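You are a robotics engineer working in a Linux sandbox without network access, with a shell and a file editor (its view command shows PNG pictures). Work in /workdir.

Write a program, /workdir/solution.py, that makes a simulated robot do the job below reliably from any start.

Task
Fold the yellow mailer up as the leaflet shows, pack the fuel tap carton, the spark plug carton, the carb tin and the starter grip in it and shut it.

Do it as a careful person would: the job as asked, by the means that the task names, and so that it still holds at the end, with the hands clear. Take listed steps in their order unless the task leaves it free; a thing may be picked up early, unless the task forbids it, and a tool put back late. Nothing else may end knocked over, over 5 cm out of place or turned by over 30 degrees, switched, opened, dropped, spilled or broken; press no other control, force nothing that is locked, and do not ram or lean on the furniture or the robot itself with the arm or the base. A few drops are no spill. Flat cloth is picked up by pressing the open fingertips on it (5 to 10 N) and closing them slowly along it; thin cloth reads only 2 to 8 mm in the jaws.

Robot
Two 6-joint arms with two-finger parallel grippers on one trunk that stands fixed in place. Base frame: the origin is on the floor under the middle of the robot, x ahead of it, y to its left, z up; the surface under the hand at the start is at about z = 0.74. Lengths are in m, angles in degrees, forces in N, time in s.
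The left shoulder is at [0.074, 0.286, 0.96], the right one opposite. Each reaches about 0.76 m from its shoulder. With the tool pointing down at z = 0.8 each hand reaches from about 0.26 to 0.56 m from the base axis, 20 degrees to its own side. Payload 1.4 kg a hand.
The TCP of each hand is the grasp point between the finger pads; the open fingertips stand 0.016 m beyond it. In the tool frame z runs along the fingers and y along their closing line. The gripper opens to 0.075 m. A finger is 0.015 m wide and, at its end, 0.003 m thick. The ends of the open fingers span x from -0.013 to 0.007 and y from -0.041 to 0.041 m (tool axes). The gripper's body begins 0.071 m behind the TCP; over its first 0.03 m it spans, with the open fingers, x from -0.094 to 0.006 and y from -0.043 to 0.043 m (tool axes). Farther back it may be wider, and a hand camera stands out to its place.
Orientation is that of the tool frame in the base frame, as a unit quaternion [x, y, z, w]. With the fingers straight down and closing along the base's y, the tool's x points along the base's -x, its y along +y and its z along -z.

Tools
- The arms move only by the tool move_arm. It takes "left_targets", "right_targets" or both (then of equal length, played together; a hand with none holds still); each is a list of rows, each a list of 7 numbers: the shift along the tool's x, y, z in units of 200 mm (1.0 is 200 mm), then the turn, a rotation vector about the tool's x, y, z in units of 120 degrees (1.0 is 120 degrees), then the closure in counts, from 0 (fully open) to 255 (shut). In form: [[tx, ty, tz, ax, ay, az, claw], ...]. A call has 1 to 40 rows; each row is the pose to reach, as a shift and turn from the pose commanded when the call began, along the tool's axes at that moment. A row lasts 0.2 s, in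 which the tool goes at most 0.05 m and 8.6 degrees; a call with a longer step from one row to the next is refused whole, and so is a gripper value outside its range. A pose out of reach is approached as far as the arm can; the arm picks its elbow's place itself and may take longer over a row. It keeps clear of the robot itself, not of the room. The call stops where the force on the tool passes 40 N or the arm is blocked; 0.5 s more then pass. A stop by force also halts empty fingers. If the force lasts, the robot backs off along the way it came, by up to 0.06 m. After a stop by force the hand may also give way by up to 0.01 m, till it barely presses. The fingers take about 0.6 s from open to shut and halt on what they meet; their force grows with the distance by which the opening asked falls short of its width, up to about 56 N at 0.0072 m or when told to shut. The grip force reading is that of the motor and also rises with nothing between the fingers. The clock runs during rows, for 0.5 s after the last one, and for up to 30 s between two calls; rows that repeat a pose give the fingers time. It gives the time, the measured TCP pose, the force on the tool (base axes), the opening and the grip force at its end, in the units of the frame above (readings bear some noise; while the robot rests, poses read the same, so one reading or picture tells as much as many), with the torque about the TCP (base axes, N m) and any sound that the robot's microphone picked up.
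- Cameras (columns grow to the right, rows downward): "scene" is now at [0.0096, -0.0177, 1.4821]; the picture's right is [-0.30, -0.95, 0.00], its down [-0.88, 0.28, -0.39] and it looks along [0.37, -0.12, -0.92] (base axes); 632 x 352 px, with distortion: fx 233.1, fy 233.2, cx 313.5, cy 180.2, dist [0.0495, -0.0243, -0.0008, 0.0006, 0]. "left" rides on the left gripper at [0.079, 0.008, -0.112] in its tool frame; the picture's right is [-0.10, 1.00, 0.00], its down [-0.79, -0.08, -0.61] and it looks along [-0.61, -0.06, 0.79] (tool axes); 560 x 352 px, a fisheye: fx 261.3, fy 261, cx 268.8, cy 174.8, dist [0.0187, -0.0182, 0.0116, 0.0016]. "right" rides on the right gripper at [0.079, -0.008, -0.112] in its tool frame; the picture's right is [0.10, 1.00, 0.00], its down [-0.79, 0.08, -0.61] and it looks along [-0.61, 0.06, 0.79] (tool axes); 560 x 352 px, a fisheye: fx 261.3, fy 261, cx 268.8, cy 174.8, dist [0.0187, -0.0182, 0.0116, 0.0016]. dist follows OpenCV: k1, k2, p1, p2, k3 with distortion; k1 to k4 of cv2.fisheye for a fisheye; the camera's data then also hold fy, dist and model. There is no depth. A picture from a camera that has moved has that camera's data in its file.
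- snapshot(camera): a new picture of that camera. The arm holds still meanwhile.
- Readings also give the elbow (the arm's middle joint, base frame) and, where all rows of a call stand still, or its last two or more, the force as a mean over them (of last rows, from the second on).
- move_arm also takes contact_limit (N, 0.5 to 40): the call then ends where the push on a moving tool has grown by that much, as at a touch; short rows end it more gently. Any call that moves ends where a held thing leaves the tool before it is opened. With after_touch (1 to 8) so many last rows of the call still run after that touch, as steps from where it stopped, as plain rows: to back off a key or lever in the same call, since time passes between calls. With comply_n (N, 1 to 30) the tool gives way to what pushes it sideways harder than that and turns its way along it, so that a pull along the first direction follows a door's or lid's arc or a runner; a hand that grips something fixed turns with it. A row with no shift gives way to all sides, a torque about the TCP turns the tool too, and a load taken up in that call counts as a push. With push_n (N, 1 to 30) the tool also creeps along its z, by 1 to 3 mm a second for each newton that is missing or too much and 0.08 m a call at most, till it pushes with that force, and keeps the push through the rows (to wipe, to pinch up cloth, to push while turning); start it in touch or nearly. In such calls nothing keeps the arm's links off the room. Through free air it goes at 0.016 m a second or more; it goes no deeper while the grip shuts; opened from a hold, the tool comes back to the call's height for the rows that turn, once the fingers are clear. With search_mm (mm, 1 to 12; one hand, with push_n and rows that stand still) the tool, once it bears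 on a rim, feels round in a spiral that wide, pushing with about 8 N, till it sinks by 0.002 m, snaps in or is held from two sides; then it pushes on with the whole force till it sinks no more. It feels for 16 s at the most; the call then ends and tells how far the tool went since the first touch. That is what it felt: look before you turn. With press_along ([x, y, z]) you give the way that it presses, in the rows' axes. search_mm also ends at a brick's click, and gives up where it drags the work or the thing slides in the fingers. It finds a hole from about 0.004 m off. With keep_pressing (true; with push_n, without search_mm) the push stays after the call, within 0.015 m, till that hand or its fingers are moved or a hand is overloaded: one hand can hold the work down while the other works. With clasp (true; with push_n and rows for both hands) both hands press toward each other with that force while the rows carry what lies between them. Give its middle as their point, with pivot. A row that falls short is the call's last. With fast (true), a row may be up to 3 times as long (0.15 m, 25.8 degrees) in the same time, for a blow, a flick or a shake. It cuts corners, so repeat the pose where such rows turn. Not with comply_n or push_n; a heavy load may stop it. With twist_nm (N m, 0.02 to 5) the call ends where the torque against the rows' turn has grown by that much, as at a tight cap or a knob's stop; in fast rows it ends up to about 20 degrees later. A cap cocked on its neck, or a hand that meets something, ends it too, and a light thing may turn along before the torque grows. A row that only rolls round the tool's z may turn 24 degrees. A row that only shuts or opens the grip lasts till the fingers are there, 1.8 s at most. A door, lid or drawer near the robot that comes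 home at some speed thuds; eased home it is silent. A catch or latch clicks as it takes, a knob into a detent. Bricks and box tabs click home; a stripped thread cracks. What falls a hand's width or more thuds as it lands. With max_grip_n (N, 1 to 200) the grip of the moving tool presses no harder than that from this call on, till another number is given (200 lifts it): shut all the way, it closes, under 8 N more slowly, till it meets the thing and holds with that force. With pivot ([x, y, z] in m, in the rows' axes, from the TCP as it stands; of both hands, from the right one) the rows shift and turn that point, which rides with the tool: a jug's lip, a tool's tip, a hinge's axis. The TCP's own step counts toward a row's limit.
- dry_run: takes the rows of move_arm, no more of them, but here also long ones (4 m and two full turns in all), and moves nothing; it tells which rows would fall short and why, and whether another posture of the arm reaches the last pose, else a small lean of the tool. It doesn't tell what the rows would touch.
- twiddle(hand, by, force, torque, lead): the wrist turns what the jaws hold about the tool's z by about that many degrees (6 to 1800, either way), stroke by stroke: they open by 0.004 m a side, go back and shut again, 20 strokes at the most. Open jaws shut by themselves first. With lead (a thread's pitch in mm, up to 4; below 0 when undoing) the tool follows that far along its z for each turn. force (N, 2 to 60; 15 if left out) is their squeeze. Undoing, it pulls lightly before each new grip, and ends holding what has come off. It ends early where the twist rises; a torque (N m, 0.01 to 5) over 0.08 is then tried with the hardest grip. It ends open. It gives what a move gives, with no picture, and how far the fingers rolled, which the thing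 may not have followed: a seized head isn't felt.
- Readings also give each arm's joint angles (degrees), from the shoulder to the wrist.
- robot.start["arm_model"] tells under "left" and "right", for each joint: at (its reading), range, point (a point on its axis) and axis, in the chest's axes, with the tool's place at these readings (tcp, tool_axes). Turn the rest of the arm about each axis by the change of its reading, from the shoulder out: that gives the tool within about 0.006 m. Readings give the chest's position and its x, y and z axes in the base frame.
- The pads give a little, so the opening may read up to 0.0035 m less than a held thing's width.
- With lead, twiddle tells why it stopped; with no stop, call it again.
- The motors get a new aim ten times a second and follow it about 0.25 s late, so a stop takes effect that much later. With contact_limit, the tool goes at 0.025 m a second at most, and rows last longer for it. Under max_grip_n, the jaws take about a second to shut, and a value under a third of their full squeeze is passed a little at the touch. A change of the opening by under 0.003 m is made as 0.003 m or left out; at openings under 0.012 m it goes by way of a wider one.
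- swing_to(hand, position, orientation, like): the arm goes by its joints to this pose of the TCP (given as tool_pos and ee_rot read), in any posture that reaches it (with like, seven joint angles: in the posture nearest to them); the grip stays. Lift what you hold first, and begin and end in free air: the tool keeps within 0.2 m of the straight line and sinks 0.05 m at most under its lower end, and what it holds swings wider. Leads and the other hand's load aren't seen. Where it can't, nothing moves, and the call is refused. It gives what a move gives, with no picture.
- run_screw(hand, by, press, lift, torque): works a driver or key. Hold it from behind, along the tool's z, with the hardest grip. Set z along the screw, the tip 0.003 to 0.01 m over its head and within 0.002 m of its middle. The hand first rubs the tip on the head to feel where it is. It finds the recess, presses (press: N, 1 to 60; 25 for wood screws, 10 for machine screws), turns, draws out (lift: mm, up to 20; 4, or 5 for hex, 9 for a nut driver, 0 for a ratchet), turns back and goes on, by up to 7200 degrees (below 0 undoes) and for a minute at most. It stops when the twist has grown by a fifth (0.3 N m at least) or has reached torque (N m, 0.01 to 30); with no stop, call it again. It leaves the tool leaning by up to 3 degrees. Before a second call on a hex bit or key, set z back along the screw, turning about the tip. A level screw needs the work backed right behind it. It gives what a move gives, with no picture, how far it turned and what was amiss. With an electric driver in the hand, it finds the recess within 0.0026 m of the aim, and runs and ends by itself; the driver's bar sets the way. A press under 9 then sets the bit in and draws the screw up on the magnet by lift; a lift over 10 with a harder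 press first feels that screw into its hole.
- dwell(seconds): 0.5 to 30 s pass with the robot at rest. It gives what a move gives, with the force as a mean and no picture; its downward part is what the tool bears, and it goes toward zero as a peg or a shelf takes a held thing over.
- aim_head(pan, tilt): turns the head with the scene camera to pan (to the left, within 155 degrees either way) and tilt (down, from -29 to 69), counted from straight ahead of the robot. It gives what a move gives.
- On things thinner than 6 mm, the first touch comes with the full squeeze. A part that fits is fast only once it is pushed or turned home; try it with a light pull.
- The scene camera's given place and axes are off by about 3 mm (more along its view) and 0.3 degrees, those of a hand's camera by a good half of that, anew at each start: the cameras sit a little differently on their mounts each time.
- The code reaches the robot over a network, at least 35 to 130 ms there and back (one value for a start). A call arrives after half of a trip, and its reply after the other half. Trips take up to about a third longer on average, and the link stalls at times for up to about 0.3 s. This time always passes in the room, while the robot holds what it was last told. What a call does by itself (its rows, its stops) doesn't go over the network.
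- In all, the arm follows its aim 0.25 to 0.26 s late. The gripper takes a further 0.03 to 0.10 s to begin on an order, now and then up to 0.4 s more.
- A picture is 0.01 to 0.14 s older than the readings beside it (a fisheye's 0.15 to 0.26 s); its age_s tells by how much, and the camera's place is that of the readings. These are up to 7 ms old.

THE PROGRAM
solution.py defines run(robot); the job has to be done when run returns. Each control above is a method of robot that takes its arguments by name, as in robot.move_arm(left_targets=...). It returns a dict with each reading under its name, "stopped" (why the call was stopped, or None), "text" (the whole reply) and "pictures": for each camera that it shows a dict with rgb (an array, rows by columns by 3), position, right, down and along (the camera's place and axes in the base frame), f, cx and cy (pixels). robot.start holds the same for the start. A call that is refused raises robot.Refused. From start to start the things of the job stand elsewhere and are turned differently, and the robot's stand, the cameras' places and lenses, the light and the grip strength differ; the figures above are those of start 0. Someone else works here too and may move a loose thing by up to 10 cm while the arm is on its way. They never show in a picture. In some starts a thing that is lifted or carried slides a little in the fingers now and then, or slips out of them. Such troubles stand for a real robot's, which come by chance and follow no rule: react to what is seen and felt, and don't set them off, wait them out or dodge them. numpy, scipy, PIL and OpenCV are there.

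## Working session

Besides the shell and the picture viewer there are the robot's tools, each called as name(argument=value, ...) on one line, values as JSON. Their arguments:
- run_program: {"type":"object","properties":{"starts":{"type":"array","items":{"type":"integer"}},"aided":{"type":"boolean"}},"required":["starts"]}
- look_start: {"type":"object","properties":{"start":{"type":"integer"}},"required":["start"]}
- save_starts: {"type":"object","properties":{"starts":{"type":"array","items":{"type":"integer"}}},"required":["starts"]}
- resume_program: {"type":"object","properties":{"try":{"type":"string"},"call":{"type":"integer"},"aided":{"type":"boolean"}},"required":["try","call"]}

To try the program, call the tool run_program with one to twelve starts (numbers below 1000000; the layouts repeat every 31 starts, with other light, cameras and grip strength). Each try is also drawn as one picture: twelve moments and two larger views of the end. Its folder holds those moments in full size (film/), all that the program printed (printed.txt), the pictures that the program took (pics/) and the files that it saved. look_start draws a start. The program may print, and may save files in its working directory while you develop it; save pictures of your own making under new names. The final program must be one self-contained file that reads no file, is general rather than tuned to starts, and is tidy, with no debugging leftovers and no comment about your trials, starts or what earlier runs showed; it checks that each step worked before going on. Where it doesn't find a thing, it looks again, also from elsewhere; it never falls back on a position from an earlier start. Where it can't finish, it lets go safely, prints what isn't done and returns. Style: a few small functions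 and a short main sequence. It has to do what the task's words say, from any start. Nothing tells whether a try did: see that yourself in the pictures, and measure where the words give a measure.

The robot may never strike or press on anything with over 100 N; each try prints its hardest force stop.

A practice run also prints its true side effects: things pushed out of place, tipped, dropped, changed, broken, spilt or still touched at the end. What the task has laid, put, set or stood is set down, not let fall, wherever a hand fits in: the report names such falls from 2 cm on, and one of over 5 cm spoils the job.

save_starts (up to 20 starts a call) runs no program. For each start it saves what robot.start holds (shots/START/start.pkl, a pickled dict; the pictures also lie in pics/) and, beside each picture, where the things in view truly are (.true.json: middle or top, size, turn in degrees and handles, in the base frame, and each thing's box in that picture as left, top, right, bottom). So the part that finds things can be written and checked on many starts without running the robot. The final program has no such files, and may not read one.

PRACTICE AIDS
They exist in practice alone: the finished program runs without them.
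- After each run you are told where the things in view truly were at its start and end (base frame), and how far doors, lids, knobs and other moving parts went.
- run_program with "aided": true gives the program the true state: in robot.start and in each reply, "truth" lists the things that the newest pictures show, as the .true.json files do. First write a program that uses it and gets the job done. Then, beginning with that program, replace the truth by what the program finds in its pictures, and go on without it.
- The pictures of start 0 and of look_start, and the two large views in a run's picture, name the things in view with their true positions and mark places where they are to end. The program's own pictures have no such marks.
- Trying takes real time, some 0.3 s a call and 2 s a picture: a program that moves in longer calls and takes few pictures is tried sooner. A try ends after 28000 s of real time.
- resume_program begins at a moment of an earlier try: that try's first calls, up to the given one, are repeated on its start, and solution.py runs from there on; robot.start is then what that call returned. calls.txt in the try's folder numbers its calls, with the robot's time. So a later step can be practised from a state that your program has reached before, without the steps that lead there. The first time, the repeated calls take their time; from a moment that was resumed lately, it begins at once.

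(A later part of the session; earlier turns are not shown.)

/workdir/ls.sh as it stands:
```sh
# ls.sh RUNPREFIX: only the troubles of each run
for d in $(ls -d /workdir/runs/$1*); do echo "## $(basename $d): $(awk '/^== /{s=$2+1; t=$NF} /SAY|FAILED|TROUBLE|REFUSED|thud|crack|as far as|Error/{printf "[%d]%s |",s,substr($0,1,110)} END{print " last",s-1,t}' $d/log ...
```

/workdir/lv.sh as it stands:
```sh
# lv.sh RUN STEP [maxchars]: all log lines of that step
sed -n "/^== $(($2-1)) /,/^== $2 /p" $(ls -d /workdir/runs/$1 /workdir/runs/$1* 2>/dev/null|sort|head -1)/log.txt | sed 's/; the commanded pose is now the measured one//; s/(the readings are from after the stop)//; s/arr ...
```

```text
truly, at the start (base frame, m): yellow mailer middle [0.275, -0.074, 0.741], turned -75.0 degrees; fuel tap carton middle [0.272, -0.419, 0.751], turned -132.0 degrees; yellow mailer inside top [0.279, -0.073, 0.743], turned -75.0 degrees; spark plug carton middle [0.213, 0.213, 0.751], turned -33.0 degrees; carb tin middle [0.365, -0.356, 0.749], turned -113.0 degrees; starter grip middle [0.441, 0.219, 0.749], turned 50.0 degrees; yellow mailer left outer wall middle [0.239, 0.062, 0.741], turned to 0.0 degrees (shut 90.0, open 0.0); yellow mailer right wall top middle [0.319, -0.243, 0.741], turned to 0.0 degrees (shut 90.0, open 0.0); yellow mailer right outer wall middle [0.31, -0.209, 0.741], turned to 0.0 degrees (shut 90.0, open 0.0); yellow mailer right inner wall middle [0.328, -0.276, 0.741], turned to 0.0 degrees (shut 90.0, open 0.0); yellow mailer left wall top middle [0.23, 0.095, 0.741], turned to 0.0 degrees (shut 90.0, open 0.0); yellow mailer left back ear middle [0.334, 0.081, 0.741], turned to 0.0 degrees (shut 90.0, open 0.0); yellow mailer left inner wall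 middle [0.222, 0.129, 0.741], turned to 0.0 degrees (shut 90.0, open 0.0); yellow mailer right front ear middle [0.215, -0.229, 0.741], turned to -0.0 degrees (shut 90.0, open 0.0); yellow mailer right back ear middle [0.403, -0.18, 0.741], turned to 0.0 degrees (shut 90.0, open 0.0); yellow mailer left front ear middle [0.147, 0.032, 0.741], turned to -0.0 degrees (shut 90.0, open 0.0)
truly, at the end (base frame, m): yellow mailer right wall top middle [0.416, -0.069, 0.805], turned to 81.8 degrees (shut 90.0, open 0.0); yellow mailer left wall top middle [0.415, 0.142, 0.805], turned to 83.6 degrees (shut 90.0, open 0.0); yellow mailer right outer wall middle [0.416, -0.072, 0.773], turned to 89.6 degrees (shut 90.0, open 0.0); yellow mailer right lid wing middle [0.415, -0.057, 0.779], turned to 98.4 degrees (shut 90.0, open 0.0); yellow mailer left outer wall middle [0.415, 0.145, 0.773], turned to 89.6 degrees (shut 90.0, open 0.0); yellow mailer right inner wall middle [0.416, -0.065, 0.774], turned to 97.5 degrees (shut 90.0, open 0.0); yellow mailer left lid wing middle [0.415, 0.13, 0.779], turned to 99.6 degrees (shut 90.0, open 0.0); yellow mailer left inner wall middle [0.415, 0.138, 0.774], turned to 95.8 degrees (shut 90.0, open 0.0); yellow mailer lid middle [0.416, 0.037, 0.802], turned to 91.0 degrees (shut 90.0, open 0.0); yellow mailer back wall middle [0.481, 0.037, 0.773], turned to 91.0 degrees (shut 90.0, open 0.0); yellow mailer front wall middle [0.348, 0.036, 0.773], turned to 89.3 degrees (shut 90.0, open 0.0); mailer leaflet middle [0.649, -0.421, 0.873], turned -93.0 degrees
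truly, parts that move: yellow mailer left outer wall turns from 90 (shut) to 0 (open) degrees: 0 at the start, -5.9 to 90.5 on the way, 89.6 at the end; yellow mailer right wall top turns from 90 (shut) to 0 (open) degrees: 0 at the start, -0.8 to 99.1 on the way, 81.8 at the end; yellow mailer right outer wall turns from 90 (shut) to 0 (open) degrees: 0 at the start, 0 to 90.8 on the way, 89.6 at the end; yellow mailer right inner wall turns from 90 (shut) to 0 (open) degrees: 0 at the start, 0 to 111 on the way, 97.5 at the end; yellow mailer left wall top turns from 90 (shut) to 0 (open) degrees: 0 at the start, -0.2 to 99 on the way, 83.6 at the end; yellow mailer left back ear turns from 90 (shut) to 0 (open) degrees: 0 at the start, -29.4 to 160.8 on the way, 89.6 at the end; yellow mailer left inner wall turns from 90 (shut) to 0 (open) degrees: 0 at the start, 0 to 109.5 on the way, 95.8 at the end; yellow mailer right front ear turns from 90 (shut) to 0 (open) degrees: -0 at the start, -0 to 172 on the way, 89.6 at the end

start 4: the program ran to its end; ended at 1266 s after 590 calls; force stops 0; side effects: none; picture: runs/084_start4/film.png
truly, at the start (base frame, m): yellow mailer middle [0.318, -0.091, 0.741], turned -76.0 degrees; fuel tap carton middle [0.435, -0.378, 0.751], turned 57.0 degrees; yellow mailer inside top [0.321, -0.09, 0.743], turned -76.0 degrees; spark plug carton middle [0.305, 0.307, 0.751], turned 161.0 degrees; carb tin middle [0.197, -0.365, 0.749], turned 14.0 degrees; starter grip middle [0.457, 0.168, 0.749], turned 105.0 degrees; yellow mailer left outer wall middle [0.285, 0.045, 0.741], turned to 0.0 degrees (shut 90.0, open 0.0); yellow mailer right outer wall middle [0.351, -0.227, 0.741], turned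 to 0.0 degrees (shut 90.0, open 0.0); yellow mailer right wall top middle [0.359, -0.261, 0.741], turned to 0.0 degrees (shut 90.0, open 0.0); yellow mailer left wall top middle [0.276, 0.079, 0.741], turned to 0.0 degrees (shut 90.0, open 0.0); yellow mailer right inner wall middle [0.367, -0.294, 0.741], turned to 0.0 degrees (shut 90.0, open 0.0); yellow mailer left inner wall middle [0.268, 0.113, 0.741], turned to 0.0 degrees (shut 90.0, open 0.0); yellow mailer left front ear middle [0.192, 0.018, 0.741], turned to -0.0 degrees (shut 90.0, open 0.0); yellow mailer right back ear middle [0.443, -0.199, 0.741], turned to 0.0 degrees (shut 90.0, open 0.0); yellow mailer left back ear middle [0.38, 0.063, 0.741], turned to 0.0 degrees (shut 90.0, open 0.0); yellow mailer right front ear middle [0.255, -0.245, 0.741], turned to -0.0 degrees (shut 90.0, open 0.0)
truly, at the end (base frame, m): yellow mailer left wall top middle [0.415, 0.152, 0.805], turned to 82.8 degrees (shut 90.0, open 0.0); yellow mailer right wall top middle [0.417, -0.059, 0.805], turned to 82.2 degrees (shut 90.0, open 0.0); yellow mailer left outer wall middle [0.415, 0.155, 0.773], turned to 89.6 degrees (shut 90.0, open 0.0); yellow mailer right outer wall middle [0.417, -0.062, 0.773], turned to 89.6 degrees (shut 90.0, open 0.0); yellow mailer left lid wing middle [0.415, 0.14, 0.779], turned to 98.4 degrees (shut 90.0, open 0.0); yellow mailer right lid wing middle [0.416, -0.048, 0.779], turned to 96.6 degrees (shut 90.0, open 0.0); yellow mailer left inner wall middle [0.415, 0.148, 0.774], turned to 96.5 degrees (shut 90.0, open 0.0); yellow mailer right inner wall middle [0.417, -0.055, 0.774], turned to 97.0 degrees (shut 90.0, open 0.0); yellow mailer lid middle [0.416, 0.046, 0.802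], turned to 91.1 degrees (shut 90.0, open 0.0); yellow mailer back wall middle [0.482, 0.047, 0.773], turned to 90.9 degrees (shut 90.0, open 0.0); yellow mailer front wall middle [0.349, 0.046, 0.773], turned to 89.4 degrees (shut 90.0, open 0.0); mailer leaflet middle [0.643, -0.416, 0.873], turned -94.0 degrees
truly, parts that move: yellow mailer left outer wall turns from 90 (shut) to 0 (open) degrees: 0 at the start, -7.3 to 90.4 on the way, 89.6 at the end; yellow mailer right outer wall turns from 90 (shut) to 0 (open) degrees: 0 at the start, 0 to 90.8 on the way, 89.6 at the end; yellow mailer right wall top turns from 90 (shut) to 0 (open) degrees: 0 at the start, -0.7 to 98.9 on the way, 82.2 at the end; yellow mailer left wall top turns from 90 (shut) to 0 (open) degrees: 0 at the start, -0.2 to 99.3 on the way, 82.8 at the end; yellow mailer right inner wall turns from 90 (shut) to 0 (open) degrees: 0 at the start, 0 to 112.2 on the way, 97 at the end; yellow mailer left inner wall turns from 90 (shut) to 0 (open) degrees: 0 at the start, 0 to 110.7 on the way, 96.5 at the end; yellow mailer left front ear turns from 90 (shut) to 0 (open) degrees: -0 at the start, -0 to 168 on the way, 89.6 at the end; yellow mailer right back ear turns from 90 (shut) to 0 (open) degrees: 0 at the start, -22.9 to 156.1 on the way, 89.6 at the end

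start 6: the program ran to its end; ended at 1295 s after 606 calls; force stops 0; side effects: none; picture: runs/084_start6/film.png
truly, at the start (base frame, m): yellow mailer middle [0.302, 0.088, 0.741], turned -102.0 degrees; fuel tap carton middle [0.401, -0.245, 0.751], turned 51.0 degrees; yellow mailer inside top [0.306, 0.087, 0.743], turned -102.0 degrees; spark plug carton middle [0.385, 0.414, 0.751], turned 101.0 degrees; carb tin middle [0.255, -0.327, 0.749], turned 27.0 degrees; starter grip middle [0.477, 0.293, 0.749], turned 156.0 degrees; yellow mailer right outer wall middle [0.272, -0.049, 0.741], turned to 0.0 degrees (shut 90.0, open 0.0); yellow mailer right wall top middle [0.265, -0.083, 0.741], turned to 0.0 degrees (shut 90.0, open 0.0); yellow mailer left outer wall middle [0.333, 0.225, 0.741], turned to 0.0 degrees (shut 90.0, open 0.0); yellow mailer right inner wall middle [0.257, -0.116, 0.741], turned to 0.0 degrees (shut 90.0, open 0.0); yellow mailer left wall top middle [0.34, 0.259, 0.741], turned to 0.0 degrees (shut 90.0, open 0.0); yellow mailer left back ear middle [0.426, 0.199, 0.741], turned to 0.0 degrees (shut 90.0, open 0.0); yellow mailer right front ear middle [0.179, -0.023, 0.741], turned to -0.0 degrees (shut 90.0, open 0.0); yellow mailer right back ear middle [0.368, -0.064, 0.741], turned to 0.0 degrees (shut 90.0, open 0.0); yellow mailer left inner wall middle [0.347, 0.292, 0.741], turned to 0.0 degrees (shut 90.0, open 0.0); yellow mailer left front ear middle [0.237, 0.241, 0.741], turned to -0.0 degrees (shut 90.0, open 0.0)
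truly, at the end (base frame, m): yellow mailer left wall top middle [0.371, 0.08, 0.805], turned to 82.1 degrees (shut 90.0, open 0.0); yellow mailer right wall top middle [0.381, -0.13, 0.805], turned to 84.6 degrees (shut 90.0, open 0.0); yellow mailer left lid wing middle [0.371, 0.069, 0.779], turned to 95.2 degrees (shut 90.0, open 0.0); yellow mailer left outer wall middle [0.371, 0.083, 0.773], turned to 89.6 degrees (shut 90.0, open 0.0); yellow mailer left inner wall middle [0.372, 0.076, 0.774], turned to 97.2 degrees (shut 90.0, open 0.0); yellow mailer right outer wall middle [0.381, -0.134, 0.773], turned to 89.6 degrees (shut 90.0, open 0.0); yellow mailer right lid wing middle [0.38, -0.12, 0.779], turned to 95.4 degrees (shut 90.0, open 0.0); yellow mailer right inner wall middle [0.381, -0.127, 0.774], turned to 94.8 degrees (shut 90.0, open 0.0); yellow mailer lid middle [0.377, -0.025, 0.802], turned to 90.9 degrees (shut 90.0, open 0.0); yellow mailer back wall middle [0.442, -0.022, 0.773], turned to 91.1 degrees (shut 90.0, open 0.0); yellow mailer front wall middle [0.309, -0.028, 0.773], turned to 89.2 degrees (shut 90.0, open 0.0); mailer leaflet middle [0.704, -0.315, 0.873], turned -97.0 degrees
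truly, parts that move: yellow mailer right outer wall turns from 90 (shut) to 0 (open) degrees: 0 at the start, 0 to 90.8 on the way, 89.6 at the end; yellow mailer right wall top turns from 90 (shut) to 0 (open) degrees: 0 at the start, -0.7 to 99.2 on the way, 84.6 at the end; yellow mailer left outer wall turns from 90 (shut) to 0 (open) degrees: 0 at the start, -7.3 to 90.5 on the way, 89.6 at the end; yellow mailer right inner wall turns from 90 (shut) to 0 (open) degrees: 0 at the start, 0 to 110.3 on the way, 94.8 at the end; yellow mailer left wall top turns from 90 (shut) to 0 (open) degrees: 0 at the start, -0.2 to 99.4 on the way, 82.1 at the end; yellow mailer left back ear turns from 90 (shut) to 0 (open) degrees: 0 at the start, -27.4 to 155.3 on the way, 89.6 at the end; yellow mailer right front ear turns from 90 (shut) to 0 (open) degrees: -0 at the start, -0 to 171.7 on the way, 89.6 at the end; yellow mailer right back ear turns from 90 (shut) to 0 (open) degrees: 0 at the start, -26.8 to 153 on the way, 89.6 at the end

start 14: the program ran to its end; ended at 1299 s after 607 calls; force stops 0; side effects: none; picture: runs/084_start14/film.png
truly, at the start (base frame, m): yellow mailer middle [0.463, -0.017, 0.741], turned -2.0 degrees; fuel tap carton middle [0.383, -0.252, 0.751], turned -1.0 degrees; yellow mailer inside top [0.463, -0.013, 0.743], turned -2.0 degrees; spark plug carton middle [0.207, 0.263, 0.751], turned 37.0 degrees; carb tin middle [0.475, -0.263, 0.749], turned 67.0 degrees; starter grip middle [0.427, 0.416, 0.749], turned 110.0 degrees; yellow mailer left front ear middle [0.325, -0.109, 0.741], turned to -0.0 degrees (shut 90.0, open 0.0); yellow mailer left outer wall middle [0.323, -0.012, 0.741],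 turned to 0.0 degrees (shut 90.0, open 0.0); yellow mailer left wall top middle [0.288, -0.011, 0.741], turned to 0.0 degrees (shut 90.0, open 0.0); yellow mailer left inner wall middle [0.254, -0.01, 0.741], turned to 0.0 degrees (shut 90.0, open 0.0); yellow mailer front wall middle [0.46, -0.115, 0.741], turned to 0.0 degrees (shut 90.0, open 0.0); yellow mailer left lid wing middle [0.349, 0.183, 0.741], turned to 0.0 degrees (shut 90.0, open 0.0); yellow mailer left back ear middle [0.332, 0.084, 0.741], turned to 0.0 degrees (shut 90.0, open 0.0); yellow mailer lid middle [0.469, 0.177, 0.741], turned to 0.0 degrees (shut 90.0, open 0.0); yellow mailer back wall middle [0.466, 0.081, 0.741], turned to -0.0 degrees (shut 90.0, open 0.0); yellow mailer tuck flap middle [0.472, 0.27, 0.741], turned to -0.0 degrees (shut 90.0, open 0.0)
truly, at the end (base frame, m): yellow mailer left wall top middle [0.423, 0.1, 0.805], turned to 81.0 degrees (shut 90.0, open 0.0); yellow mailer right wall top middle [0.42, -0.11, 0.805], turned to 81.4 degrees (shut 90.0, open 0.0); yellow mailer left outer wall middle [0.423, 0.103, 0.773], turned to 89.6 degrees (shut 90.0, open 0.0); yellow mailer left lid wing middle [0.423, 0.088, 0.779], turned to 99.0 degrees (shut 90.0, open 0.0); yellow mailer left inner wall middle [0.423, 0.096, 0.775], turned to 98.3 degrees (shut 90.0, open 0.0); yellow mailer right outer wall middle [0.419, -0.114, 0.773], turned to 89.6 degrees (shut 90.0, open 0.0); yellow mailer right lid wing middle [0.419, -0.099, 0.779], turned to 96.6 degrees (shut 90.0, open 0.0); yellow mailer right inner wall middle [0.42, -0.107, 0.774], turned to 97.9 degrees (shut 90.0, open 0.0); yellow mailer lid middle [0.422, -0.005, 0.802], turned to 91.1 degrees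 (shut 90.0, open 0.0); yellow mailer back wall middle [0.487, -0.006, 0.773], turned to 91.0 degrees (shut 90.0, open 0.0); yellow mailer front wall middle [0.354, -0.004, 0.773], turned to 89.4 degrees (shut 90.0, open 0.0); mailer leaflet middle [0.716, -0.354, 0.873], turned -89.0 degrees
truly, parts that move: yellow mailer left front ear turns from 90 (shut) to 0 (open) degrees: -0 at the start, -0 to 168.2 on the way, 89.6 at the end; yellow mailer left outer wall turns from 90 (shut) to 0 (open) degrees: 0 at the start, -6.8 to 90.5 on the way, 89.6 at the end; yellow mailer left wall top turns from 90 (shut) to 0 (open) degrees: 0 at the start, -0.2 to 99.2 on the way, 81 at the end; yellow mailer left inner wall turns from 90 (shut) to 0 (open) degrees: 0 at the start, 0 to 110.4 on the way, 98.3 at the end; yellow mailer front wall turns from 90 (shut) to 0 (open) degrees: 0 at the start, 0 to 92.1 on the way, 89.4 at the end; yellow mailer left lid wing turns from 90 (shut) to 0 (open) degrees: 0 at the start, -8.7 to 171.1 on the way, 99 at the end; yellow mailer left back ear turns from 90 (shut) to 0 (open) degrees: 0 at the start, -25.4 to 154.8 on the way, 89.6 at the end; yellow mailer lid turns from 90 (shut) to 0 (open) degrees: 0 at the start, -23.8 to 91.1 on the way, 91.1 at the end

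start 16: the program ran to its end; ended at 1218 s after 557 calls; force stops 0; side effects: none; picture: runs/084_start16/film.png
truly, at the start (base frame, m): yellow mailer middle [0.382, -0.143, 0.741], turned -74.0 degrees; fuel tap carton middle [0.272, -0.47, 0.751], turned -111.0 degrees; yellow mailer inside top [0.386, -0.142, 0.743], turned -74.0 degrees; spark plug carton middle [0.36, 0.24, 0.751], turned -40.0 degrees; carb tin middle [0.392, -0.434, 0.749], turned -80.0 degrees; starter grip middle [0.432, 0.11, 0.749], turned 92.0 degrees; yellow mailer left front ear middle [0.251, -0.041, 0.741], turned to -0.0 degrees (shut 90.0, open 0.0); yellow mailer left wall top middle [0.333, 0.025, 0.741], turned to 0.0 degrees (shut 90.0, open 0.0); yellow mailer left outer wall middle [0.343, -0.009, 0.741], turned to 0.0 degrees (shut 90.0, open 0.0); yellow mailer left inner wall middle [0.323, 0.058, 0.741], turned to 0.0 degrees (shut 90.0, open 0.0); yellow mailer right front ear middle [0.327, -0.3, 0.741], turned to -0.0 degrees (shut 90.0, open 0.0); yellow mailer left back ear middle [0.437, 0.013, 0.741], turned to 0.0 degrees (shut 90.0, open 0.0); yellow mailer front wall middle [0.288, -0.171, 0.741], turned to 0.0 degrees (shut 90.0, open 0.0); yellow mailer right outer wall middle [0.421, -0.278, 0.741], turned to 0.0 degrees (shut 90.0, open 0.0); yellow mailer right wall top middle [0.431, -0.311, 0.741], turned to 0.0 degrees (shut 90.0, open 0.0); yellow mailer back wall middle [0.476, -0.116, 0.741], turned to -0.0 degrees (shut 90.0, open 0.0)
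truly, at the end (base frame, m): yellow mailer left wall top middle [0.411, 0.098, 0.805], turned to 81.3 degrees (shut 90.0, open 0.0); yellow mailer right wall top middle [0.412, -0.112, 0.805], turned to 83.4 degrees (shut 90.0, open 0.0); yellow mailer left lid wing middle [0.41, 0.09, 0.779], turned to 89.6 degrees (shut 90.0, open 0.0); yellow mailer left outer wall middle [0.411, 0.101, 0.773], turned to 89.6 degrees (shut 90.0, open 0.0); yellow mailer left inner wall middle [0.411, 0.094, 0.774], turned to 98.0 degrees (shut 90.0, open 0.0); yellow mailer right lid wing middle [0.411, -0.102, 0.779], turned to 95.6 degrees (shut 90.0, open 0.0); yellow mailer right outer wall middle [0.412, -0.116, 0.773], turned to 89.6 degrees (shut 90.0, open 0.0); yellow mailer right inner wall middle [0.412, -0.108, 0.774], turned to 95.9 degrees (shut 90.0, open 0.0); yellow mailer lid middle [0.412, -0.007, 0.802], turned to 90.9 degrees (shut 90.0, open 0.0); yellow mailer back wall middle [0.477, -0.007, 0.773], turned to 91.1 degrees (shut 90.0, open 0.0); yellow mailer front wall middle [0.344, -0.007, 0.773], turned to 89.3 degrees (shut 90.0, open 0.0); mailer leaflet middle [0.64, -0.513, 0.873], turned -92.0 degrees
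truly, parts that move: yellow mailer left front ear turns from 90 (shut) to 0 (open) degrees: -0 at the start, -0 to 168.7 on the way, 89.6 at the end; yellow mailer left wall top turns from 90 (shut) to 0 (open) degrees: 0 at the start, -0.2 to 99.2 on the way, 81.3 at the end; yellow mailer left outer wall turns from 90 (shut) to 0 (open) degrees: 0 at the start, -5.1 to 90.5 on the way, 89.6 at the end; yellow mailer left inner wall turns from 90 (shut) to 0 (open) degrees: 0 at the start, 0 to 109.6 on the way, 98 at the end; yellow mailer right front ear turns from 90 (shut) to 0 (open) degrees: -0 at the start, -0 to 172 on the way, 89.6 at the end; yellow mailer left back ear turns from 90 (shut) to 0 (open) degrees: 0 at the start, -27.8 to 157.9 on the way, 89.6 at the end; yellow mailer front wall turns from 90 (shut) to 0 (open) degrees: 0 at the start, 0 to 92.1 on the way, 89.3 at the end; yellow mailer right outer wall turns from 90 (shut) to 0 (open) degrees: 0 at the start, -0.1 to 90.8 on the way, 89.6 at the end

start 17: the program ran to its end; ended at 1394 s after 644 calls; force stops 0; side effects: none; picture: runs/084_start17/film.png
truly, at the start (base frame, m): yellow mailer middle [0.398, -0.045, 0.741], turned -33.0 degrees; fuel tap carton middle [0.286, -0.479, 0.751], turned 13.0 degrees; yellow mailer inside top [0.4, -0.042, 0.743], turned -33.0 degrees; spark plug carton middle [0.24, 0.228, 0.751], turned -35.0 degrees; carb tin middle [0.336, -0.315, 0.749], turned 36.0 degrees; starter grip middle [0.243, 0.322, 0.749], turned 179.0 degrees; yellow mailer left back ear middle [0.337, 0.109, 0.741], turned to 0.0 degrees (shut 90.0, open 0.0); yellow mailer left outer wall middle [0.281, 0.031, 0.741], turned to 0.0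 degrees (shut 90.0, open 0.0); yellow mailer left wall top middle [0.251, 0.05, 0.741], turned to 0.0 degrees (shut 90.0, open 0.0); yellow mailer left inner wall middle [0.222, 0.068, 0.741], turned to 0.0 degrees (shut 90.0, open 0.0); yellow mailer left lid wing middle [0.403, 0.185, 0.741], turned to 0.0 degrees (shut 90.0, open 0.0); yellow mailer back wall middle [0.452, 0.037, 0.741], turned to -0.0 degrees (shut 90.0, open 0.0); yellow mailer lid middle [0.504, 0.118, 0.741], turned to 0.0 degrees (shut 90.0, open 0.0); yellow mailer left front ear middle [0.233, -0.053, 0.741], turned to -0.0 degrees (shut 90.0, open 0.0); yellow mailer front wall middle [0.345, -0.127, 0.741], turned to 0.0 degrees (shut 90.0, open 0.0); yellow mailer tuck flap middle [0.554, 0.196, 0.741], turned to -0.0 degrees (shut 90.0, open 0.0)
truly, at the end (base frame, m): yellow mailer right wall top middle [0.424, -0.098, 0.805], turned to 83.1 degrees (shut 90.0, open 0.0); yellow mailer left wall top middle [0.422, 0.112, 0.805], turned to 82.2 degrees (shut 90.0, open 0.0); yellow mailer right lid wing middle [0.423, -0.088, 0.779], turned to 95.3 degrees (shut 90.0, open 0.0); yellow mailer right outer wall middle [0.424, -0.102, 0.773], turned to 89.6 degrees (shut 90.0, open 0.0); yellow mailer right inner wall middle [0.424, -0.095, 0.774], turned to 96.2 degrees (shut 90.0, open 0.0); yellow mailer left outer wall middle [0.422, 0.115, 0.773], turned to 89.6 degrees (shut 90.0, open 0.0); yellow mailer left lid wing middle [0.422, 0.102, 0.779], turned to 95.4 degrees (shut 90.0, open 0.0); yellow mailer left inner wall middle [0.422, 0.108, 0.774], turned to 97.0 degrees (shut 90.0, open 0.0); yellow mailer lid middle [0.423, 0.007, 0.802], turned to 90.9 degrees (shut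 90.0, open 0.0); yellow mailer back wall middle [0.489, 0.007, 0.773], turned to 91.1 degrees (shut 90.0, open 0.0); yellow mailer front wall middle [0.356, 0.006, 0.773], turned to 89.2 degrees (shut 90.0, open 0.0); mailer leaflet middle [0.671, -0.429, 0.873], turned -88.0 degrees
truly, parts that move: yellow mailer left back ear turns from 90 (shut) to 0 (open) degrees: 0 at the start, -27.9 to 152.3 on the way, 89.6 at the end; yellow mailer left outer wall turns from 90 (shut) to 0 (open) degrees: 0 at the start, -6.7 to 90.4 on the way, 89.6 at the end; yellow mailer left wall top turns from 90 (shut) to 0 (open) degrees: 0 at the start, -0.2 to 99.3 on the way, 82.2 at the end; yellow mailer left inner wall turns from 90 (shut) to 0 (open) degrees: 0 at the start, 0 to 108.6 on the way, 97 at the end; yellow mailer left lid wing turns from 90 (shut) to 0 (open) degrees: 0 at the start, -3.8 to 165.2 on the way, 95.4 at the end; yellow mailer back wall turns from 90 (shut) to 0 (open) degrees: -0 at the start, -1 to 146.8 on the way, 91.1 at the end; yellow mailer lid turns from 90 (shut) to 0 (open) degrees: 0 at the start, -23 to 90.9 on the way, 90.9 at the end; yellow mailer left front ear turns from 90 (shut) to 0 (open) degrees: -0 at the start, -0 to 168.2 on the way, 89.6 at the end

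start 18: the program ran to its end; ended at 1260 s after 577 calls; force stops 0; side effects: none; picture: runs/084_start18/film.png
truly, at the start (base frame, m): yellow mailer middle [0.379, 0.102, 0.741], turned -97.0 degrees; fuel tap carton middle [0.335, -0.251, 0.751], turned 32.0 degrees; yellow mailer inside top [0.383, 0.102, 0.743], turned -97.0 degrees; spark plug carton middle [0.579, 0.363, 0.751], turned -179.0 degrees; carb tin middle [0.546, -0.262, 0.749], turned -96.0 degrees; starter grip middle [0.655, 0.29, 0.749], turned 64.0 degrees; yellow mailer right wall top middle [0.359, -0.072, 0.741], turned to 0.0 degrees (shut 90.0, open 0.0); yellow mailer right inner wall middle [0.355, -0.106, 0.741], turned to 0.0 degrees (shut 90.0, open 0.0); yellow mailer right outer wall middle [0.363, -0.037, 0.741], turned to 0.0 degrees (shut 90.0, open 0.0); yellow mailer right front ear middle [0.267, -0.02, 0.741], turned to -0.0 degrees (shut 90.0, open 0.0); yellow mailer left outer wall middle [0.396, 0.241, 0.741], turned to 0.0 degrees (shut 90.0, open 0.0); yellow mailer front wall middle [0.282, 0.114, 0.741], turned to 0.0 degrees (shut 90.0, open 0.0); yellow mailer left front ear middle [0.299, 0.247, 0.741], turned to -0.0 degrees (shut 90.0, open 0.0); yellow mailer left wall top middle [0.4, 0.276, 0.741], turned to 0.0 degrees (shut 90.0, open 0.0); yellow mailer right back ear middle [0.459, -0.043, 0.741], turned to 0.0 degrees (shut 90.0, open 0.0); yellow mailer back wall middle [0.477, 0.09, 0.741], turned to -0.0 degrees (shut 90.0, open 0.0)
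truly, at the end (base frame, m): yellow mailer right wall top middle [0.415, -0.108, 0.805], turned to 82.8 degrees (shut 90.0, open 0.0); yellow mailer left wall top middle [0.416, 0.103, 0.805], turned to 82.8 degrees (shut 90.0, open 0.0); yellow mailer right outer wall middle [0.415, -0.111, 0.773], turned to 89.6 degrees (shut 90.0, open 0.0); yellow mailer left outer wall middle [0.416, 0.106, 0.773], turned to 89.6 degrees (shut 90.0, open 0.0); yellow mailer right lid wing middle [0.414, -0.097, 0.779], turned to 97.2 degrees (shut 90.0, open 0.0); yellow mailer left lid wing middle [0.416, 0.092, 0.779], turned to 96.6 degrees (shut 90.0, open 0.0); yellow mailer right inner wall middle [0.415, -0.104, 0.774], turned to 96.5 degrees (shut 90.0, open 0.0); yellow mailer left inner wall middle [0.416, 0.099, 0.774], turned to 96.5 degrees (shut 90.0, open 0.0); yellow mailer lid middle [0.416, -0.003, 0.802], turned to 91.0 degrees (shut 90.0, open 0.0); yellow mailer back wall middle [0.481, -0.003, 0.773], turned to 91.1 degrees (shut 90.0, open 0.0); yellow mailer front wall middle [0.349, -0.002, 0.773], turned to 89.3 degrees (shut 90.0, open 0.0); mailer leaflet middle [0.754, -0.343, 0.873], turned -101.0 degrees
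truly, parts that move: yellow mailer right wall top turns from 90 (shut) to 0 (open) degrees: 0 at the start, -0.7 to 99.2 on the way, 82.8 at the end; yellow mailer right inner wall turns from 90 (shut) to 0 (open) degrees: 0 at the start, 0 to 111.4 on the way, 96.5 at the end; yellow mailer right outer wall turns from 90 (shut) to 0 (open) degrees: 0 at the start, -0.1 to 90.8 on the way, 89.6 at the end; yellow mailer right front ear turns from 90 (shut) to 0 (open) degrees: -0 at the start, -0 to 172 on the way, 89.7 at the end; yellow mailer left outer wall turns from 90 (shut) to 0 (open) degrees: 0 at the start, -7.1 to 90.5 on the way, 89.6 at the end; yellow mailer front wall turns from 90 (shut) to 0 (open) degrees: 0 at the start, 0 to 92 on the way, 89.3 at the end; yellow mailer left front ear turns from 90 (shut) to 0 (open) degrees: -0 at the start, -0 to 169.7 on the way, 89.6 at the end; yellow mailer left wall top turns from 90 (shut) to 0 (open) degrees: 0 at the start, -0.2 to 99.4 on the way, 82.8 at the end

start 19: the program ran to its end; ended at 1352 s after 606 calls; force stops 0; side effects: none; picture: runs/084_start19/film.png
truly, at the start (base frame, m): yellow mailer middle [0.472, 0.034, 0.741], turned -174.0 degrees; fuel tap carton middle [0.406, -0.299, 0.751], turned -30.0 degrees; yellow mailer inside top [0.472, 0.03, 0.743], turned -174.0 degrees; spark plug carton middle [0.381, 0.291, 0.751], turned -65.0 degrees; carb tin middle [0.28, -0.299, 0.749], turned -102.0 degrees; starter grip middle [0.283, 0.229, 0.749], turned -112.0 degrees; yellow mailer right back ear middle [0.349, -0.078, 0.741], turned to 0.0 degrees (shut 90.0, open 0.0); yellow mailer right front ear middle [0.327, 0.115, 0.741], turned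 to -0.0 degrees (shut 90.0, open 0.0); yellow mailer right lid wing middle [0.374, -0.175, 0.741], turned to 0.0 degrees (shut 90.0, open 0.0); yellow mailer front wall middle [0.461, 0.131, 0.741], turned to 0.0 degrees (shut 90.0, open 0.0); yellow mailer right wall top middle [0.298, 0.014, 0.741], turned to 0.0 degrees (shut 90.0, open 0.0); yellow mailer right outer wall middle [0.333, 0.018, 0.741], turned to 0.0 degrees (shut 90.0, open 0.0); yellow mailer right inner wall middle [0.264, 0.01, 0.741], turned to 0.0 degrees (shut 90.0, open 0.0); yellow mailer back wall middle [0.483, -0.064, 0.741], turned to -0.0 degrees (shut 90.0, open 0.0); yellow mailer lid middle [0.494, -0.16, 0.741], turned to 0.0 degrees (shut 90.0, open 0.0); yellow mailer tuck flap middle [0.504, -0.252, 0.741], turned to -0.0 degrees (shut 90.0, open 0.0)
truly, at the end (base frame, m): yellow mailer right wall top middle [0.426, -0.107, 0.805], turned to 83.8 degrees (shut 90.0, open 0.0); yellow mailer left wall top middle [0.431, 0.103, 0.805], turned to 82.3 degrees (shut 90.0, open 0.0); yellow mailer right outer wall middle [0.426, -0.11, 0.773], turned to 89.6 degrees (shut 90.0, open 0.0); yellow mailer right lid wing middle [0.426, -0.096, 0.779], turned to 97.5 degrees (shut 90.0, open 0.0); yellow mailer left outer wall middle [0.431, 0.107, 0.773], turned to 89.6 degrees (shut 90.0, open 0.0); yellow mailer left lid wing middle [0.43, 0.093, 0.779], turned to 95.5 degrees (shut 90.0, open 0.0); yellow mailer right inner wall middle [0.426, -0.103, 0.774], turned to 95.5 degrees (shut 90.0, open 0.0); yellow mailer left inner wall middle [0.431, 0.1, 0.774], turned to 97.0 degrees (shut 90.0, open 0.0); yellow mailer lid middle [0.429, -0.002, 0.802], turned to 91.0 degrees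 (shut 90.0, open 0.0); yellow mailer back wall middle [0.495, -0.003, 0.773], turned to 91.0 degrees (shut 90.0, open 0.0); yellow mailer front wall middle [0.362, 0.0, 0.773], turned to 89.3 degrees (shut 90.0, open 0.0); mailer leaflet middle [0.767, -0.318, 0.873], turned -106.0 degrees
truly, parts that move: yellow mailer right back ear turns from 90 (shut) to 0 (open) degrees: 0 at the start, -24.6 to 157.4 on the way, 89.6 at the end; yellow mailer right front ear turns from 90 (shut) to 0 (open) degrees: -0 at the start, -0 to 171.6 on the way, 89.6 at the end; yellow mailer right lid wing turns from 90 (shut) to 0 (open) degrees: 0 at the start, 0 to 168.7 on the way, 97.5 at the end; yellow mailer front wall turns from 90 (shut) to 0 (open) degrees: 0 at the start, 0 to 92.1 on the way, 89.3 at the end; yellow mailer right wall top turns from 90 (shut) to 0 (open) degrees: 0 at the start, -0.7 to 98.9 on the way, 83.8 at the end; yellow mailer right outer wall turns from 90 (shut) to 0 (open) degrees: 0 at the start, 0 to 90.8 on the way, 89.6 at the end; yellow mailer right inner wall turns from 90 (shut) to 0 (open) degrees: 0 at the start, 0 to 110.3 on the way, 95.5 at the end; yellow mailer back wall turns from 90 (shut) to 0 (open) degrees: -0 at the start, -3.6 to 146.4 on the way, 91 at the end

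start 20: the program ran to its end; ended at 1295 s after 606 calls; force stops 0; side effects: none; picture: runs/084_start20/film.png
truly, at the start (base frame, m): yellow mailer middle [0.411, -0.061, 0.741], turned -89.0 degrees; fuel tap carton middle [0.423, -0.414, 0.751], turned -45.0 degrees; yellow mailer inside top [0.415, -0.061, 0.743], turned -89.0 degrees; spark plug carton middle [0.306, 0.289, 0.751], turned 96.0 degrees; carb tin middle [0.548, -0.286, 0.749], turned -132.0 degrees; starter grip middle [0.581, 0.199, 0.749], turned 118.0 degrees; yellow mailer left front ear middle [0.312, 0.072, 0.741], turned to -0.0 degrees (shut 90.0, open 0.0); yellow mailer front wall middle [0.313, -0.063, 0.741], turned to 0.0 degrees (shut 90.0, open 0.0); yellow mailer left outer wall middle [0.409, 0.079, 0.741], turned to 0.0 degrees (shut 90.0, open 0.0); yellow mailer left wall top middle [0.408, 0.114, 0.741], turned to 0.0 degrees (shut 90.0, open 0.0); yellow mailer left inner wall middle [0.408, 0.148, 0.741], turned to 0.0 degrees (shut 90.0, open 0.0); yellow mailer right front ear middle [0.316, -0.198, 0.741], turned to -0.0 degrees (shut 90.0, open 0.0); yellow mailer right outer wall middle [0.413, -0.201, 0.741], turned to 0.0 degrees (shut 90.0, open 0.0); yellow mailer right wall top middle [0.414, -0.236, 0.741], turned to 0.0 degrees (shut 90.0, open 0.0); yellow mailer left back ear middle [0.506, 0.075, 0.741], turned to 0.0 degrees (shut 90.0, open 0.0); yellow mailer right inner wall middle [0.414, -0.27, 0.741], turned to 0.0 degrees (shut 90.0, open 0.0)
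truly, at the end (base frame, m): yellow mailer left wall top middle [0.417, 0.102, 0.805], turned to 82.6 degrees (shut 90.0, open 0.0); yellow mailer right wall top middle [0.421, -0.108, 0.805], turned to 83.3 degrees (shut 90.0, open 0.0); yellow mailer right outer wall middle [0.421, -0.111, 0.773], turned to 89.6 degrees (shut 90.0, open 0.0); yellow mailer left outer wall middle [0.417, 0.105, 0.773], turned to 89.6 degrees (shut 90.0, open 0.0); yellow mailer right lid wing middle [0.421, -0.098, 0.779], turned to 94.5 degrees (shut 90.0, open 0.0); yellow mailer left lid wing middle [0.417, 0.091, 0.779], turned to 97.3 degrees (shut 90.0, open 0.0); yellow mailer left inner wall middle [0.417, 0.098, 0.774], turned to 96.7 degrees (shut 90.0, open 0.0); yellow mailer right inner wall middle [0.421, -0.104, 0.774], turned to 96.0 degrees (shut 90.0, open 0.0); yellow mailer lid middle [0.42, -0.003, 0.802], turned to 91.1 degrees (shut 90.0, open 0.0); yellow mailer back wall middle [0.485, -0.002, 0.773], turned to 90.9 degrees (shut 90.0, open 0.0); yellow mailer front wall middle [0.352, -0.004, 0.773], turned to 89.4 degrees (shut 90.0, open 0.0)
truly, parts that move: yellow mailer left front ear turns from 90 (shut) to 0 (open) degrees: -0 at the start, -0 to 166.7 on the way, 89.6 at the end; yellow mailer front wall turns from 90 (shut) to 0 (open) degrees: 0 at the start, 0 to 92.1 on the way, 89.4 at the end; yellow mailer left outer wall turns from 90 (shut) to 0 (open) degrees: 0 at the start, -7.1 to 90.5 on the way, 89.6 at the end; yellow mailer left wall top turns from 90 (shut) to 0 (open) degrees: 0 at the start, -0.2 to 99.5 on the way, 82.6 at the end; yellow mailer left inner wall turns from 90 (shut) to 0 (open) degrees: 0 at the start, 0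 to 108.5 on the way, 96.7 at the end; yellow mailer right front ear turns from 90 (shut) to 0 (open) degrees: -0 at the start, -0 to 172 on the way, 89.6 at the end; yellow mailer right outer wall turns from 90 (shut) to 0 (open) degrees: 0 at the start, 0 to 90.8 on the way, 89.6 at the end; yellow mailer right wall top turns from 90 (shut) to 0 (open) degrees: 0 at the start, -0.7 to 98.8 on the way, 83.3 at the end
```

```bash
cd /workdir; cp -r s s_084; sh ls.sh 084; grep -h near runs/084_*/log.txt | awk '{print $3,$4,$5}' | sort | uniq -c | sort -rn | head -20
```

```text
## 084_start0: [18] SAY the spark plug carton slipped out of the fingers | last 23 t1326
## 084_start10: [17] SAY the starter grip slipped out of the fingers | last 23 t1301
## 084_start11:  last 23 t1278
## 084_start14:  last 23 t1299
## 084_start16:  last 23 t1218
## 084_start17: [4] CHECK FAILED |[17] SAY the starter grip slipped out of the fingers |[20] CHECK FAILED | last 23 t1394
## 084_start18:  last 23 t1260
## 084_start19: [20] CHECK FAILED | last 23 t1352
## 084_start2:  last 23 t1252
## 084_start20: [1] SAY the spark plug carton slipped out of the fingers | last 23 t1295
## 084_start4:  last 23 t1266
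## 084_start6: [19] CHECK FAILED |[23] SAY the lid does not come down | last 23 t1295
      1 [522 6 71]
      1 [510 6 71]
      1 [41 104 4]
      1 [34 115 -9]
      1 [32 112 -26]
      1 [261 143 -23]
      1 [258 150 5]
      1 [258 126 4]
      1 [257 153 -28]
      1 [256 136 -25]
      1 [253 153 -26]
      1 [250 136 -9]
      1 [248 124 -26]
      1 [243 129 -22]
      1 [222 154 -17]
      1 [191 155 4]
      1 [189 162 -26]
      1 [188 155 -22]
      1 [186 162 -28]
      1 [185 163 -26]
```

View /workdir/runs/084_start6/film.png

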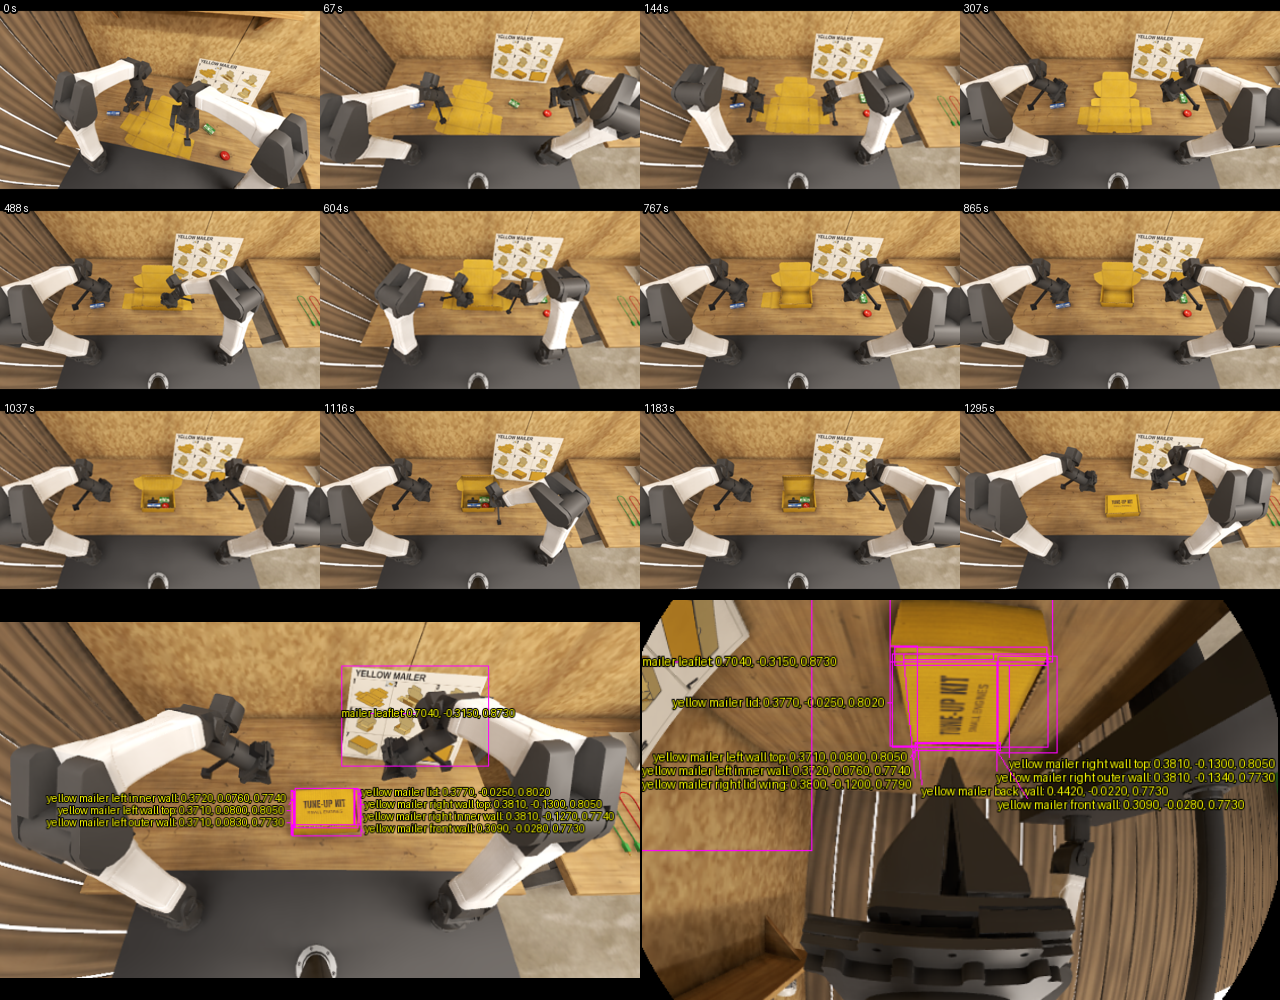

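```bash
cd /workdir; echo 17/4; sh lv.sh 084_start17 4 1500; echo 17/20;  sh lv.sh 084_start17 20 1200; echo 19/20; sh lv.sh 084_start19 20 1200; echo 6/19; sh lv.sh 084_start6 19 1200; echo 6/20-23; sh lv.sh 084_start6 20 600; sh lv.sh 084_start6 21 600; sh lv.sh 084_start6 22 600; sh lv.sh 084_start6 23 2000; for d in runs/084_* runs/080_*; do echo $d $(awk '/^== /{s=$2+1} /near/{gsub(/[\[\]]/,""); if($5<8) printf "[%d]%s ",s,$5}' $d/log.txt); done
```

```text
17/4
175 L [334 -192 3]e[0 -3 -2] w 0|175 R [354 -198 3]e[1 -1 -2] w 0|176 L [308 -192 3]e[-6 -4 -2] w 0|176 R [328 -198 3]e[-5 -2 -2] w 0|177 L [308 -192 60]e[-1 0 -1] w 0|177 R [328 -198 60]e[-2 -1 -2] w 0| look7 c183 [319 -3 3] err[-2 1 -1] mis0.01|186 R [-18 25 2]e[-4 1 -1] w 0|188 L [171 -115 36]e[-2 -6 -7] w 0|189 L [155 -104 67]e[-6 -7 -3] w 0|190 L [133 -95 87]e[-6 -5 -6] w 0|191 L [107 -85 93]e[-9 -4 -7] w 0|192 L [83 -75 96]e[-11 -3 -11] w 0|193 L [60 -70 92]e[10 -6 -8] w 0|194 L [41 -70 86]e[27 -5 -3] w 0|195 L [41 -70 86]e[27 -5 -3] w 0|196 L [16 -65 89]e[42 -6 -4] w 0|198 L [141 -190 82]e[0 1 2] w 0|199 R [-18 25 72]e[-1 -1 -2] w 0| look8 c204 [319 -6 1] err[-3 1 0] mis0.01 back=49/51 lid=3/1 tuck=0 LBe=34/34 Lw=5/7| CHECK FAILED|207 R [-18 25 2]e[-5 -1 -1] w 0|209 L [143 -115 81]e[0 -2 -3] w 0|210 L [140 -95 81]e[0 -9 -6] w 0|211 L [111 -85 92]e[-3 -9 -8] w 0|212 L [83 -75 96]e[-13 -2 -13] w 0|213 L [60 -70 92]e[7 -5 -9] w 0|214 L [41 -70 86]e[23 -4 -4] w 0|215 L [41 -70 86]e[23 -4 -4] w 0|216 L [17 -66 90]e[34 -6 -5] w 0|218 L [141 -190 82]e[0 2 3] w 0|219 R [-18 25 72]e[1 -2 -3] w 0| look9 c224 [319 -7 0] err[-2 1 -1] mis0.01 back=52/55 lid=3/0 LBe=31/30|

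17/20
571 L [71 -122 140]e[-1 2 0] w 2|571 R [71 -122 140]e[0 2 1] w 2|572 L [54 -96 143]e[0 -1 0] w 2|572 R [54 -96 143]e[0 -1 1] w 2|574 L [17 -149 164]e[2 0 0] w 31|574 R [17 -149 164]e[0 1 0] w 31| look30 c579 [417 10 -1] err[0 0 0] mis0.07 lid=-3 tuck=47/56 Lw=38/53 Rw=30/53| CHECK FAILED|581 L [66 -122 140]e[0 -1 -1] w 2|581 R [66 -122 140]e[2 -2 0] w 2|582 L [49 -96 142]e[0 -1 -1] w 2|582 R [49 -96 142]e[0 -1 -1] w 2|584 L [10 -149 161]e[0 1 -1] w 31|584 R [10 -149 161]e[1 1 -1] w 31| look31 c589 [423 10 0] err[-1 0 0] mis0.06 tuck=48/56 Lw=57/53 Rw=60/54|

19/20
533 L [71 -122 140]e[0 1 1] w 2|533 R [71 -122 140]e[-1 0 2] w 2|534 L [54 -96 143]e[2 -1 2] w 2|534 R [54 -96 143]e[0 -2 3] w 2|536 L [16 -149 164]e[3 2 1] w 30|536 R [16 -149 164]e[1 0 1] w 30| look30 c541 [416 -1 -1] err[0 1 -1] mis0.10 lid=-2 tuck=47/56 Lw=35/54 Rw=32/53| CHECK FAILED|543 L [65 -122 140]e[3 -3 -2] w 2|543 R [65 -122 140]e[0 -6 -2] w 2|544 L [48 -96 142]e[1 -1 -1] w 2|544 R [48 -96 142]e[-1 -2 -1] w 2|546 L [9 -149 160]e[2 1 0] w 30|546 R [9 -149 160]e[1 0 0] w 30| look31 c551 [425 -1 -1] err[0 1 0] mis0.09 lid=-6 tuck=48/56 Lw=58/54 Rw=60/54|

6/19
505 L [101 -66 222]e[-1 0 1] w 2|505 R [101 -66 222]e[-2 -1 -2] w 2|506 L [74 -66 195]e[-1 -1 -4] w 2|506 R [74 -66 195]e[-2 -1 -3] w 2|508 L [66 -115 221]e[0 0 -3] w 40|508 R [66 -115 221]e[-1 1 -3] w 40| look28 c513 [415 -1 0] err[0 -1 1] mis0.11 lid=-4/-9 tuck=40/56 Lw=1/7 Rw=-5/1| CHECK FAILED|515 L [66 -66 219]e[3 1 2] w 2|515 R [66 -66 219]e[1 0 3] w 2|516 L [74 -66 195]e[1 -1 -6] w 2|516 R [74 -66 195]e[-2 -1 -3] w 2|518 L [66 -115 221]e[-1 1 -3] w 40|518 R [66 -115 221]e[-1 0 -4] w 40| look29 c523 [415 -1 0] err[1 0 0] mis0.08 lid=-8 tuck=52/59 Rw=-5/1|

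6/20-23
526 L [73 -122 140]e[-1 1 3] w 2|526 R [73 -122 140]e[0 1 2] w 2|527 L [56 -96 143]e[1 -1 2] w 2|527 R [56 -96 143]e[0 -1 2] w 2|529 L [19 -149 166]e[1 1 1] w 30|529 R [19 -149 166]e[1 0 0] w 30| look30 c534 [417 -3 1] err[1 -1 1] mis0.08 Lw=55/52 Rw=58/54|

537 R [-25 -105 36]e[-3 0 -2] w 9| look31 c540 [419 -1 1] err[3 0 1] mis0.13 Lw=58/52|542 L [85 -67 136]e[-2 -1 4] w 32|544 L [80 -148 137]e[-2 1 -2] w 51|545 R [-65 -105 106]e[0 -1 -2] w 30| look32 c550 [416 -5 1] err[0 -1 1] mis0.10 lid=-4 Lw=116/96|

553 L [-25 -105 36]e[-2 0 -1] w 9| look33 c556 [417 -7 1] err[1 -1 1] mis0.09 lid=-3/-10 Lw=117/96|558 R [77 -67 137]e[1 -3 2] w 25|560 R [71 -148 138]e[0 1 -2] w 50|561 L [-65 -105 106]e[-1 0 -2] w 30| look34 c566 [417 -7 1] err[1 0 0] mis0.09 lid=-3 Lw=117/95 Rw=118/96|

569 R [88 38 234]e[2 1 4] w 68|570 R [55 38 221]e[3 1 0] w 68|571 R [18 38 197]e[5 0 1] w 68|572 R [2 38 182]e[5 0 4] w 68|573 R [-11 38 165]e[3 0 3] w 68|574 R [-26 38 141]e[22 1 27] w 67| SAY the lid does not come down|575 L [-70 -299 229]e[-2 0 -1] w 0| TEXT 576 stopped in row 8 (right hand): the held thing left the tool|swing 577 0.8 |swing 578 0.7 |580 R [-14 12 218]e[-1 0 -1] w 65| look35 c585 [383 -28 2] err[-1 -2 1] mis0.08 lid=11/9 tuck=63/59 Lw=101/95 Rw=100/96|587 R [51 38 223]e[0 0 2] w 68|588 R [18 38 197]e[2 -1 1] w 68|589 R [2 38 182]e[4 0 2] w 68|590 R [-11 38 165]e[3 0 2] w 68|591 R [-26 38 141]e[5 1 4] w 66|593 L [74 -40 1]e[2 -1 -3] w 0|594 R [-31 38 88]e[2 2 5] w 38|595 R [-57 38 75]e[0 -5 -7] w 70|596 L [84 -170 70]e[-2 0 -4] w 0|597 R [-58 38 64]e[-3 -9 -6] w 70|599 R [-58 38 136]e[-1 -2 -4] w 70| look36 c605 [381 -29 3] err[0 -1 0] mis0.02 lid=88/91 tuck=94|

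runs/084_start0 [8]-9 [8]-9 [11]-26 [11]-26 [11]-26 [11]-22
runs/084_start10
runs/084_start11
runs/084_start14
runs/084_start16
runs/084_start17 [8]-25 [8]-26 [11]-28 [11]-28 [11]-26 [11]-26 [19]-17 [19]-15
runs/084_start18
runs/084_start19
runs/084_start2
runs/084_start20
runs/084_start4 [8]4 [8]4 [11]-23 [11]-22 [11]4
runs/084_start6 [11]5
runs/080_start1
runs/080_start10
runs/080_start11
runs/080_start12
runs/080_start13 [8]-6 [8]-3 [11]-26 [11]-26 [11]-20 [11]-18
runs/080_start15
runs/080_start2
runs/080_start3
runs/080_start5
runs/080_start7 [8]3 [8]-5 [11]-26 [11]-26 [11]-5 [11]3
runs/080_start8 [8]5 [11]-18 [11]-17
runs/080_start9
```

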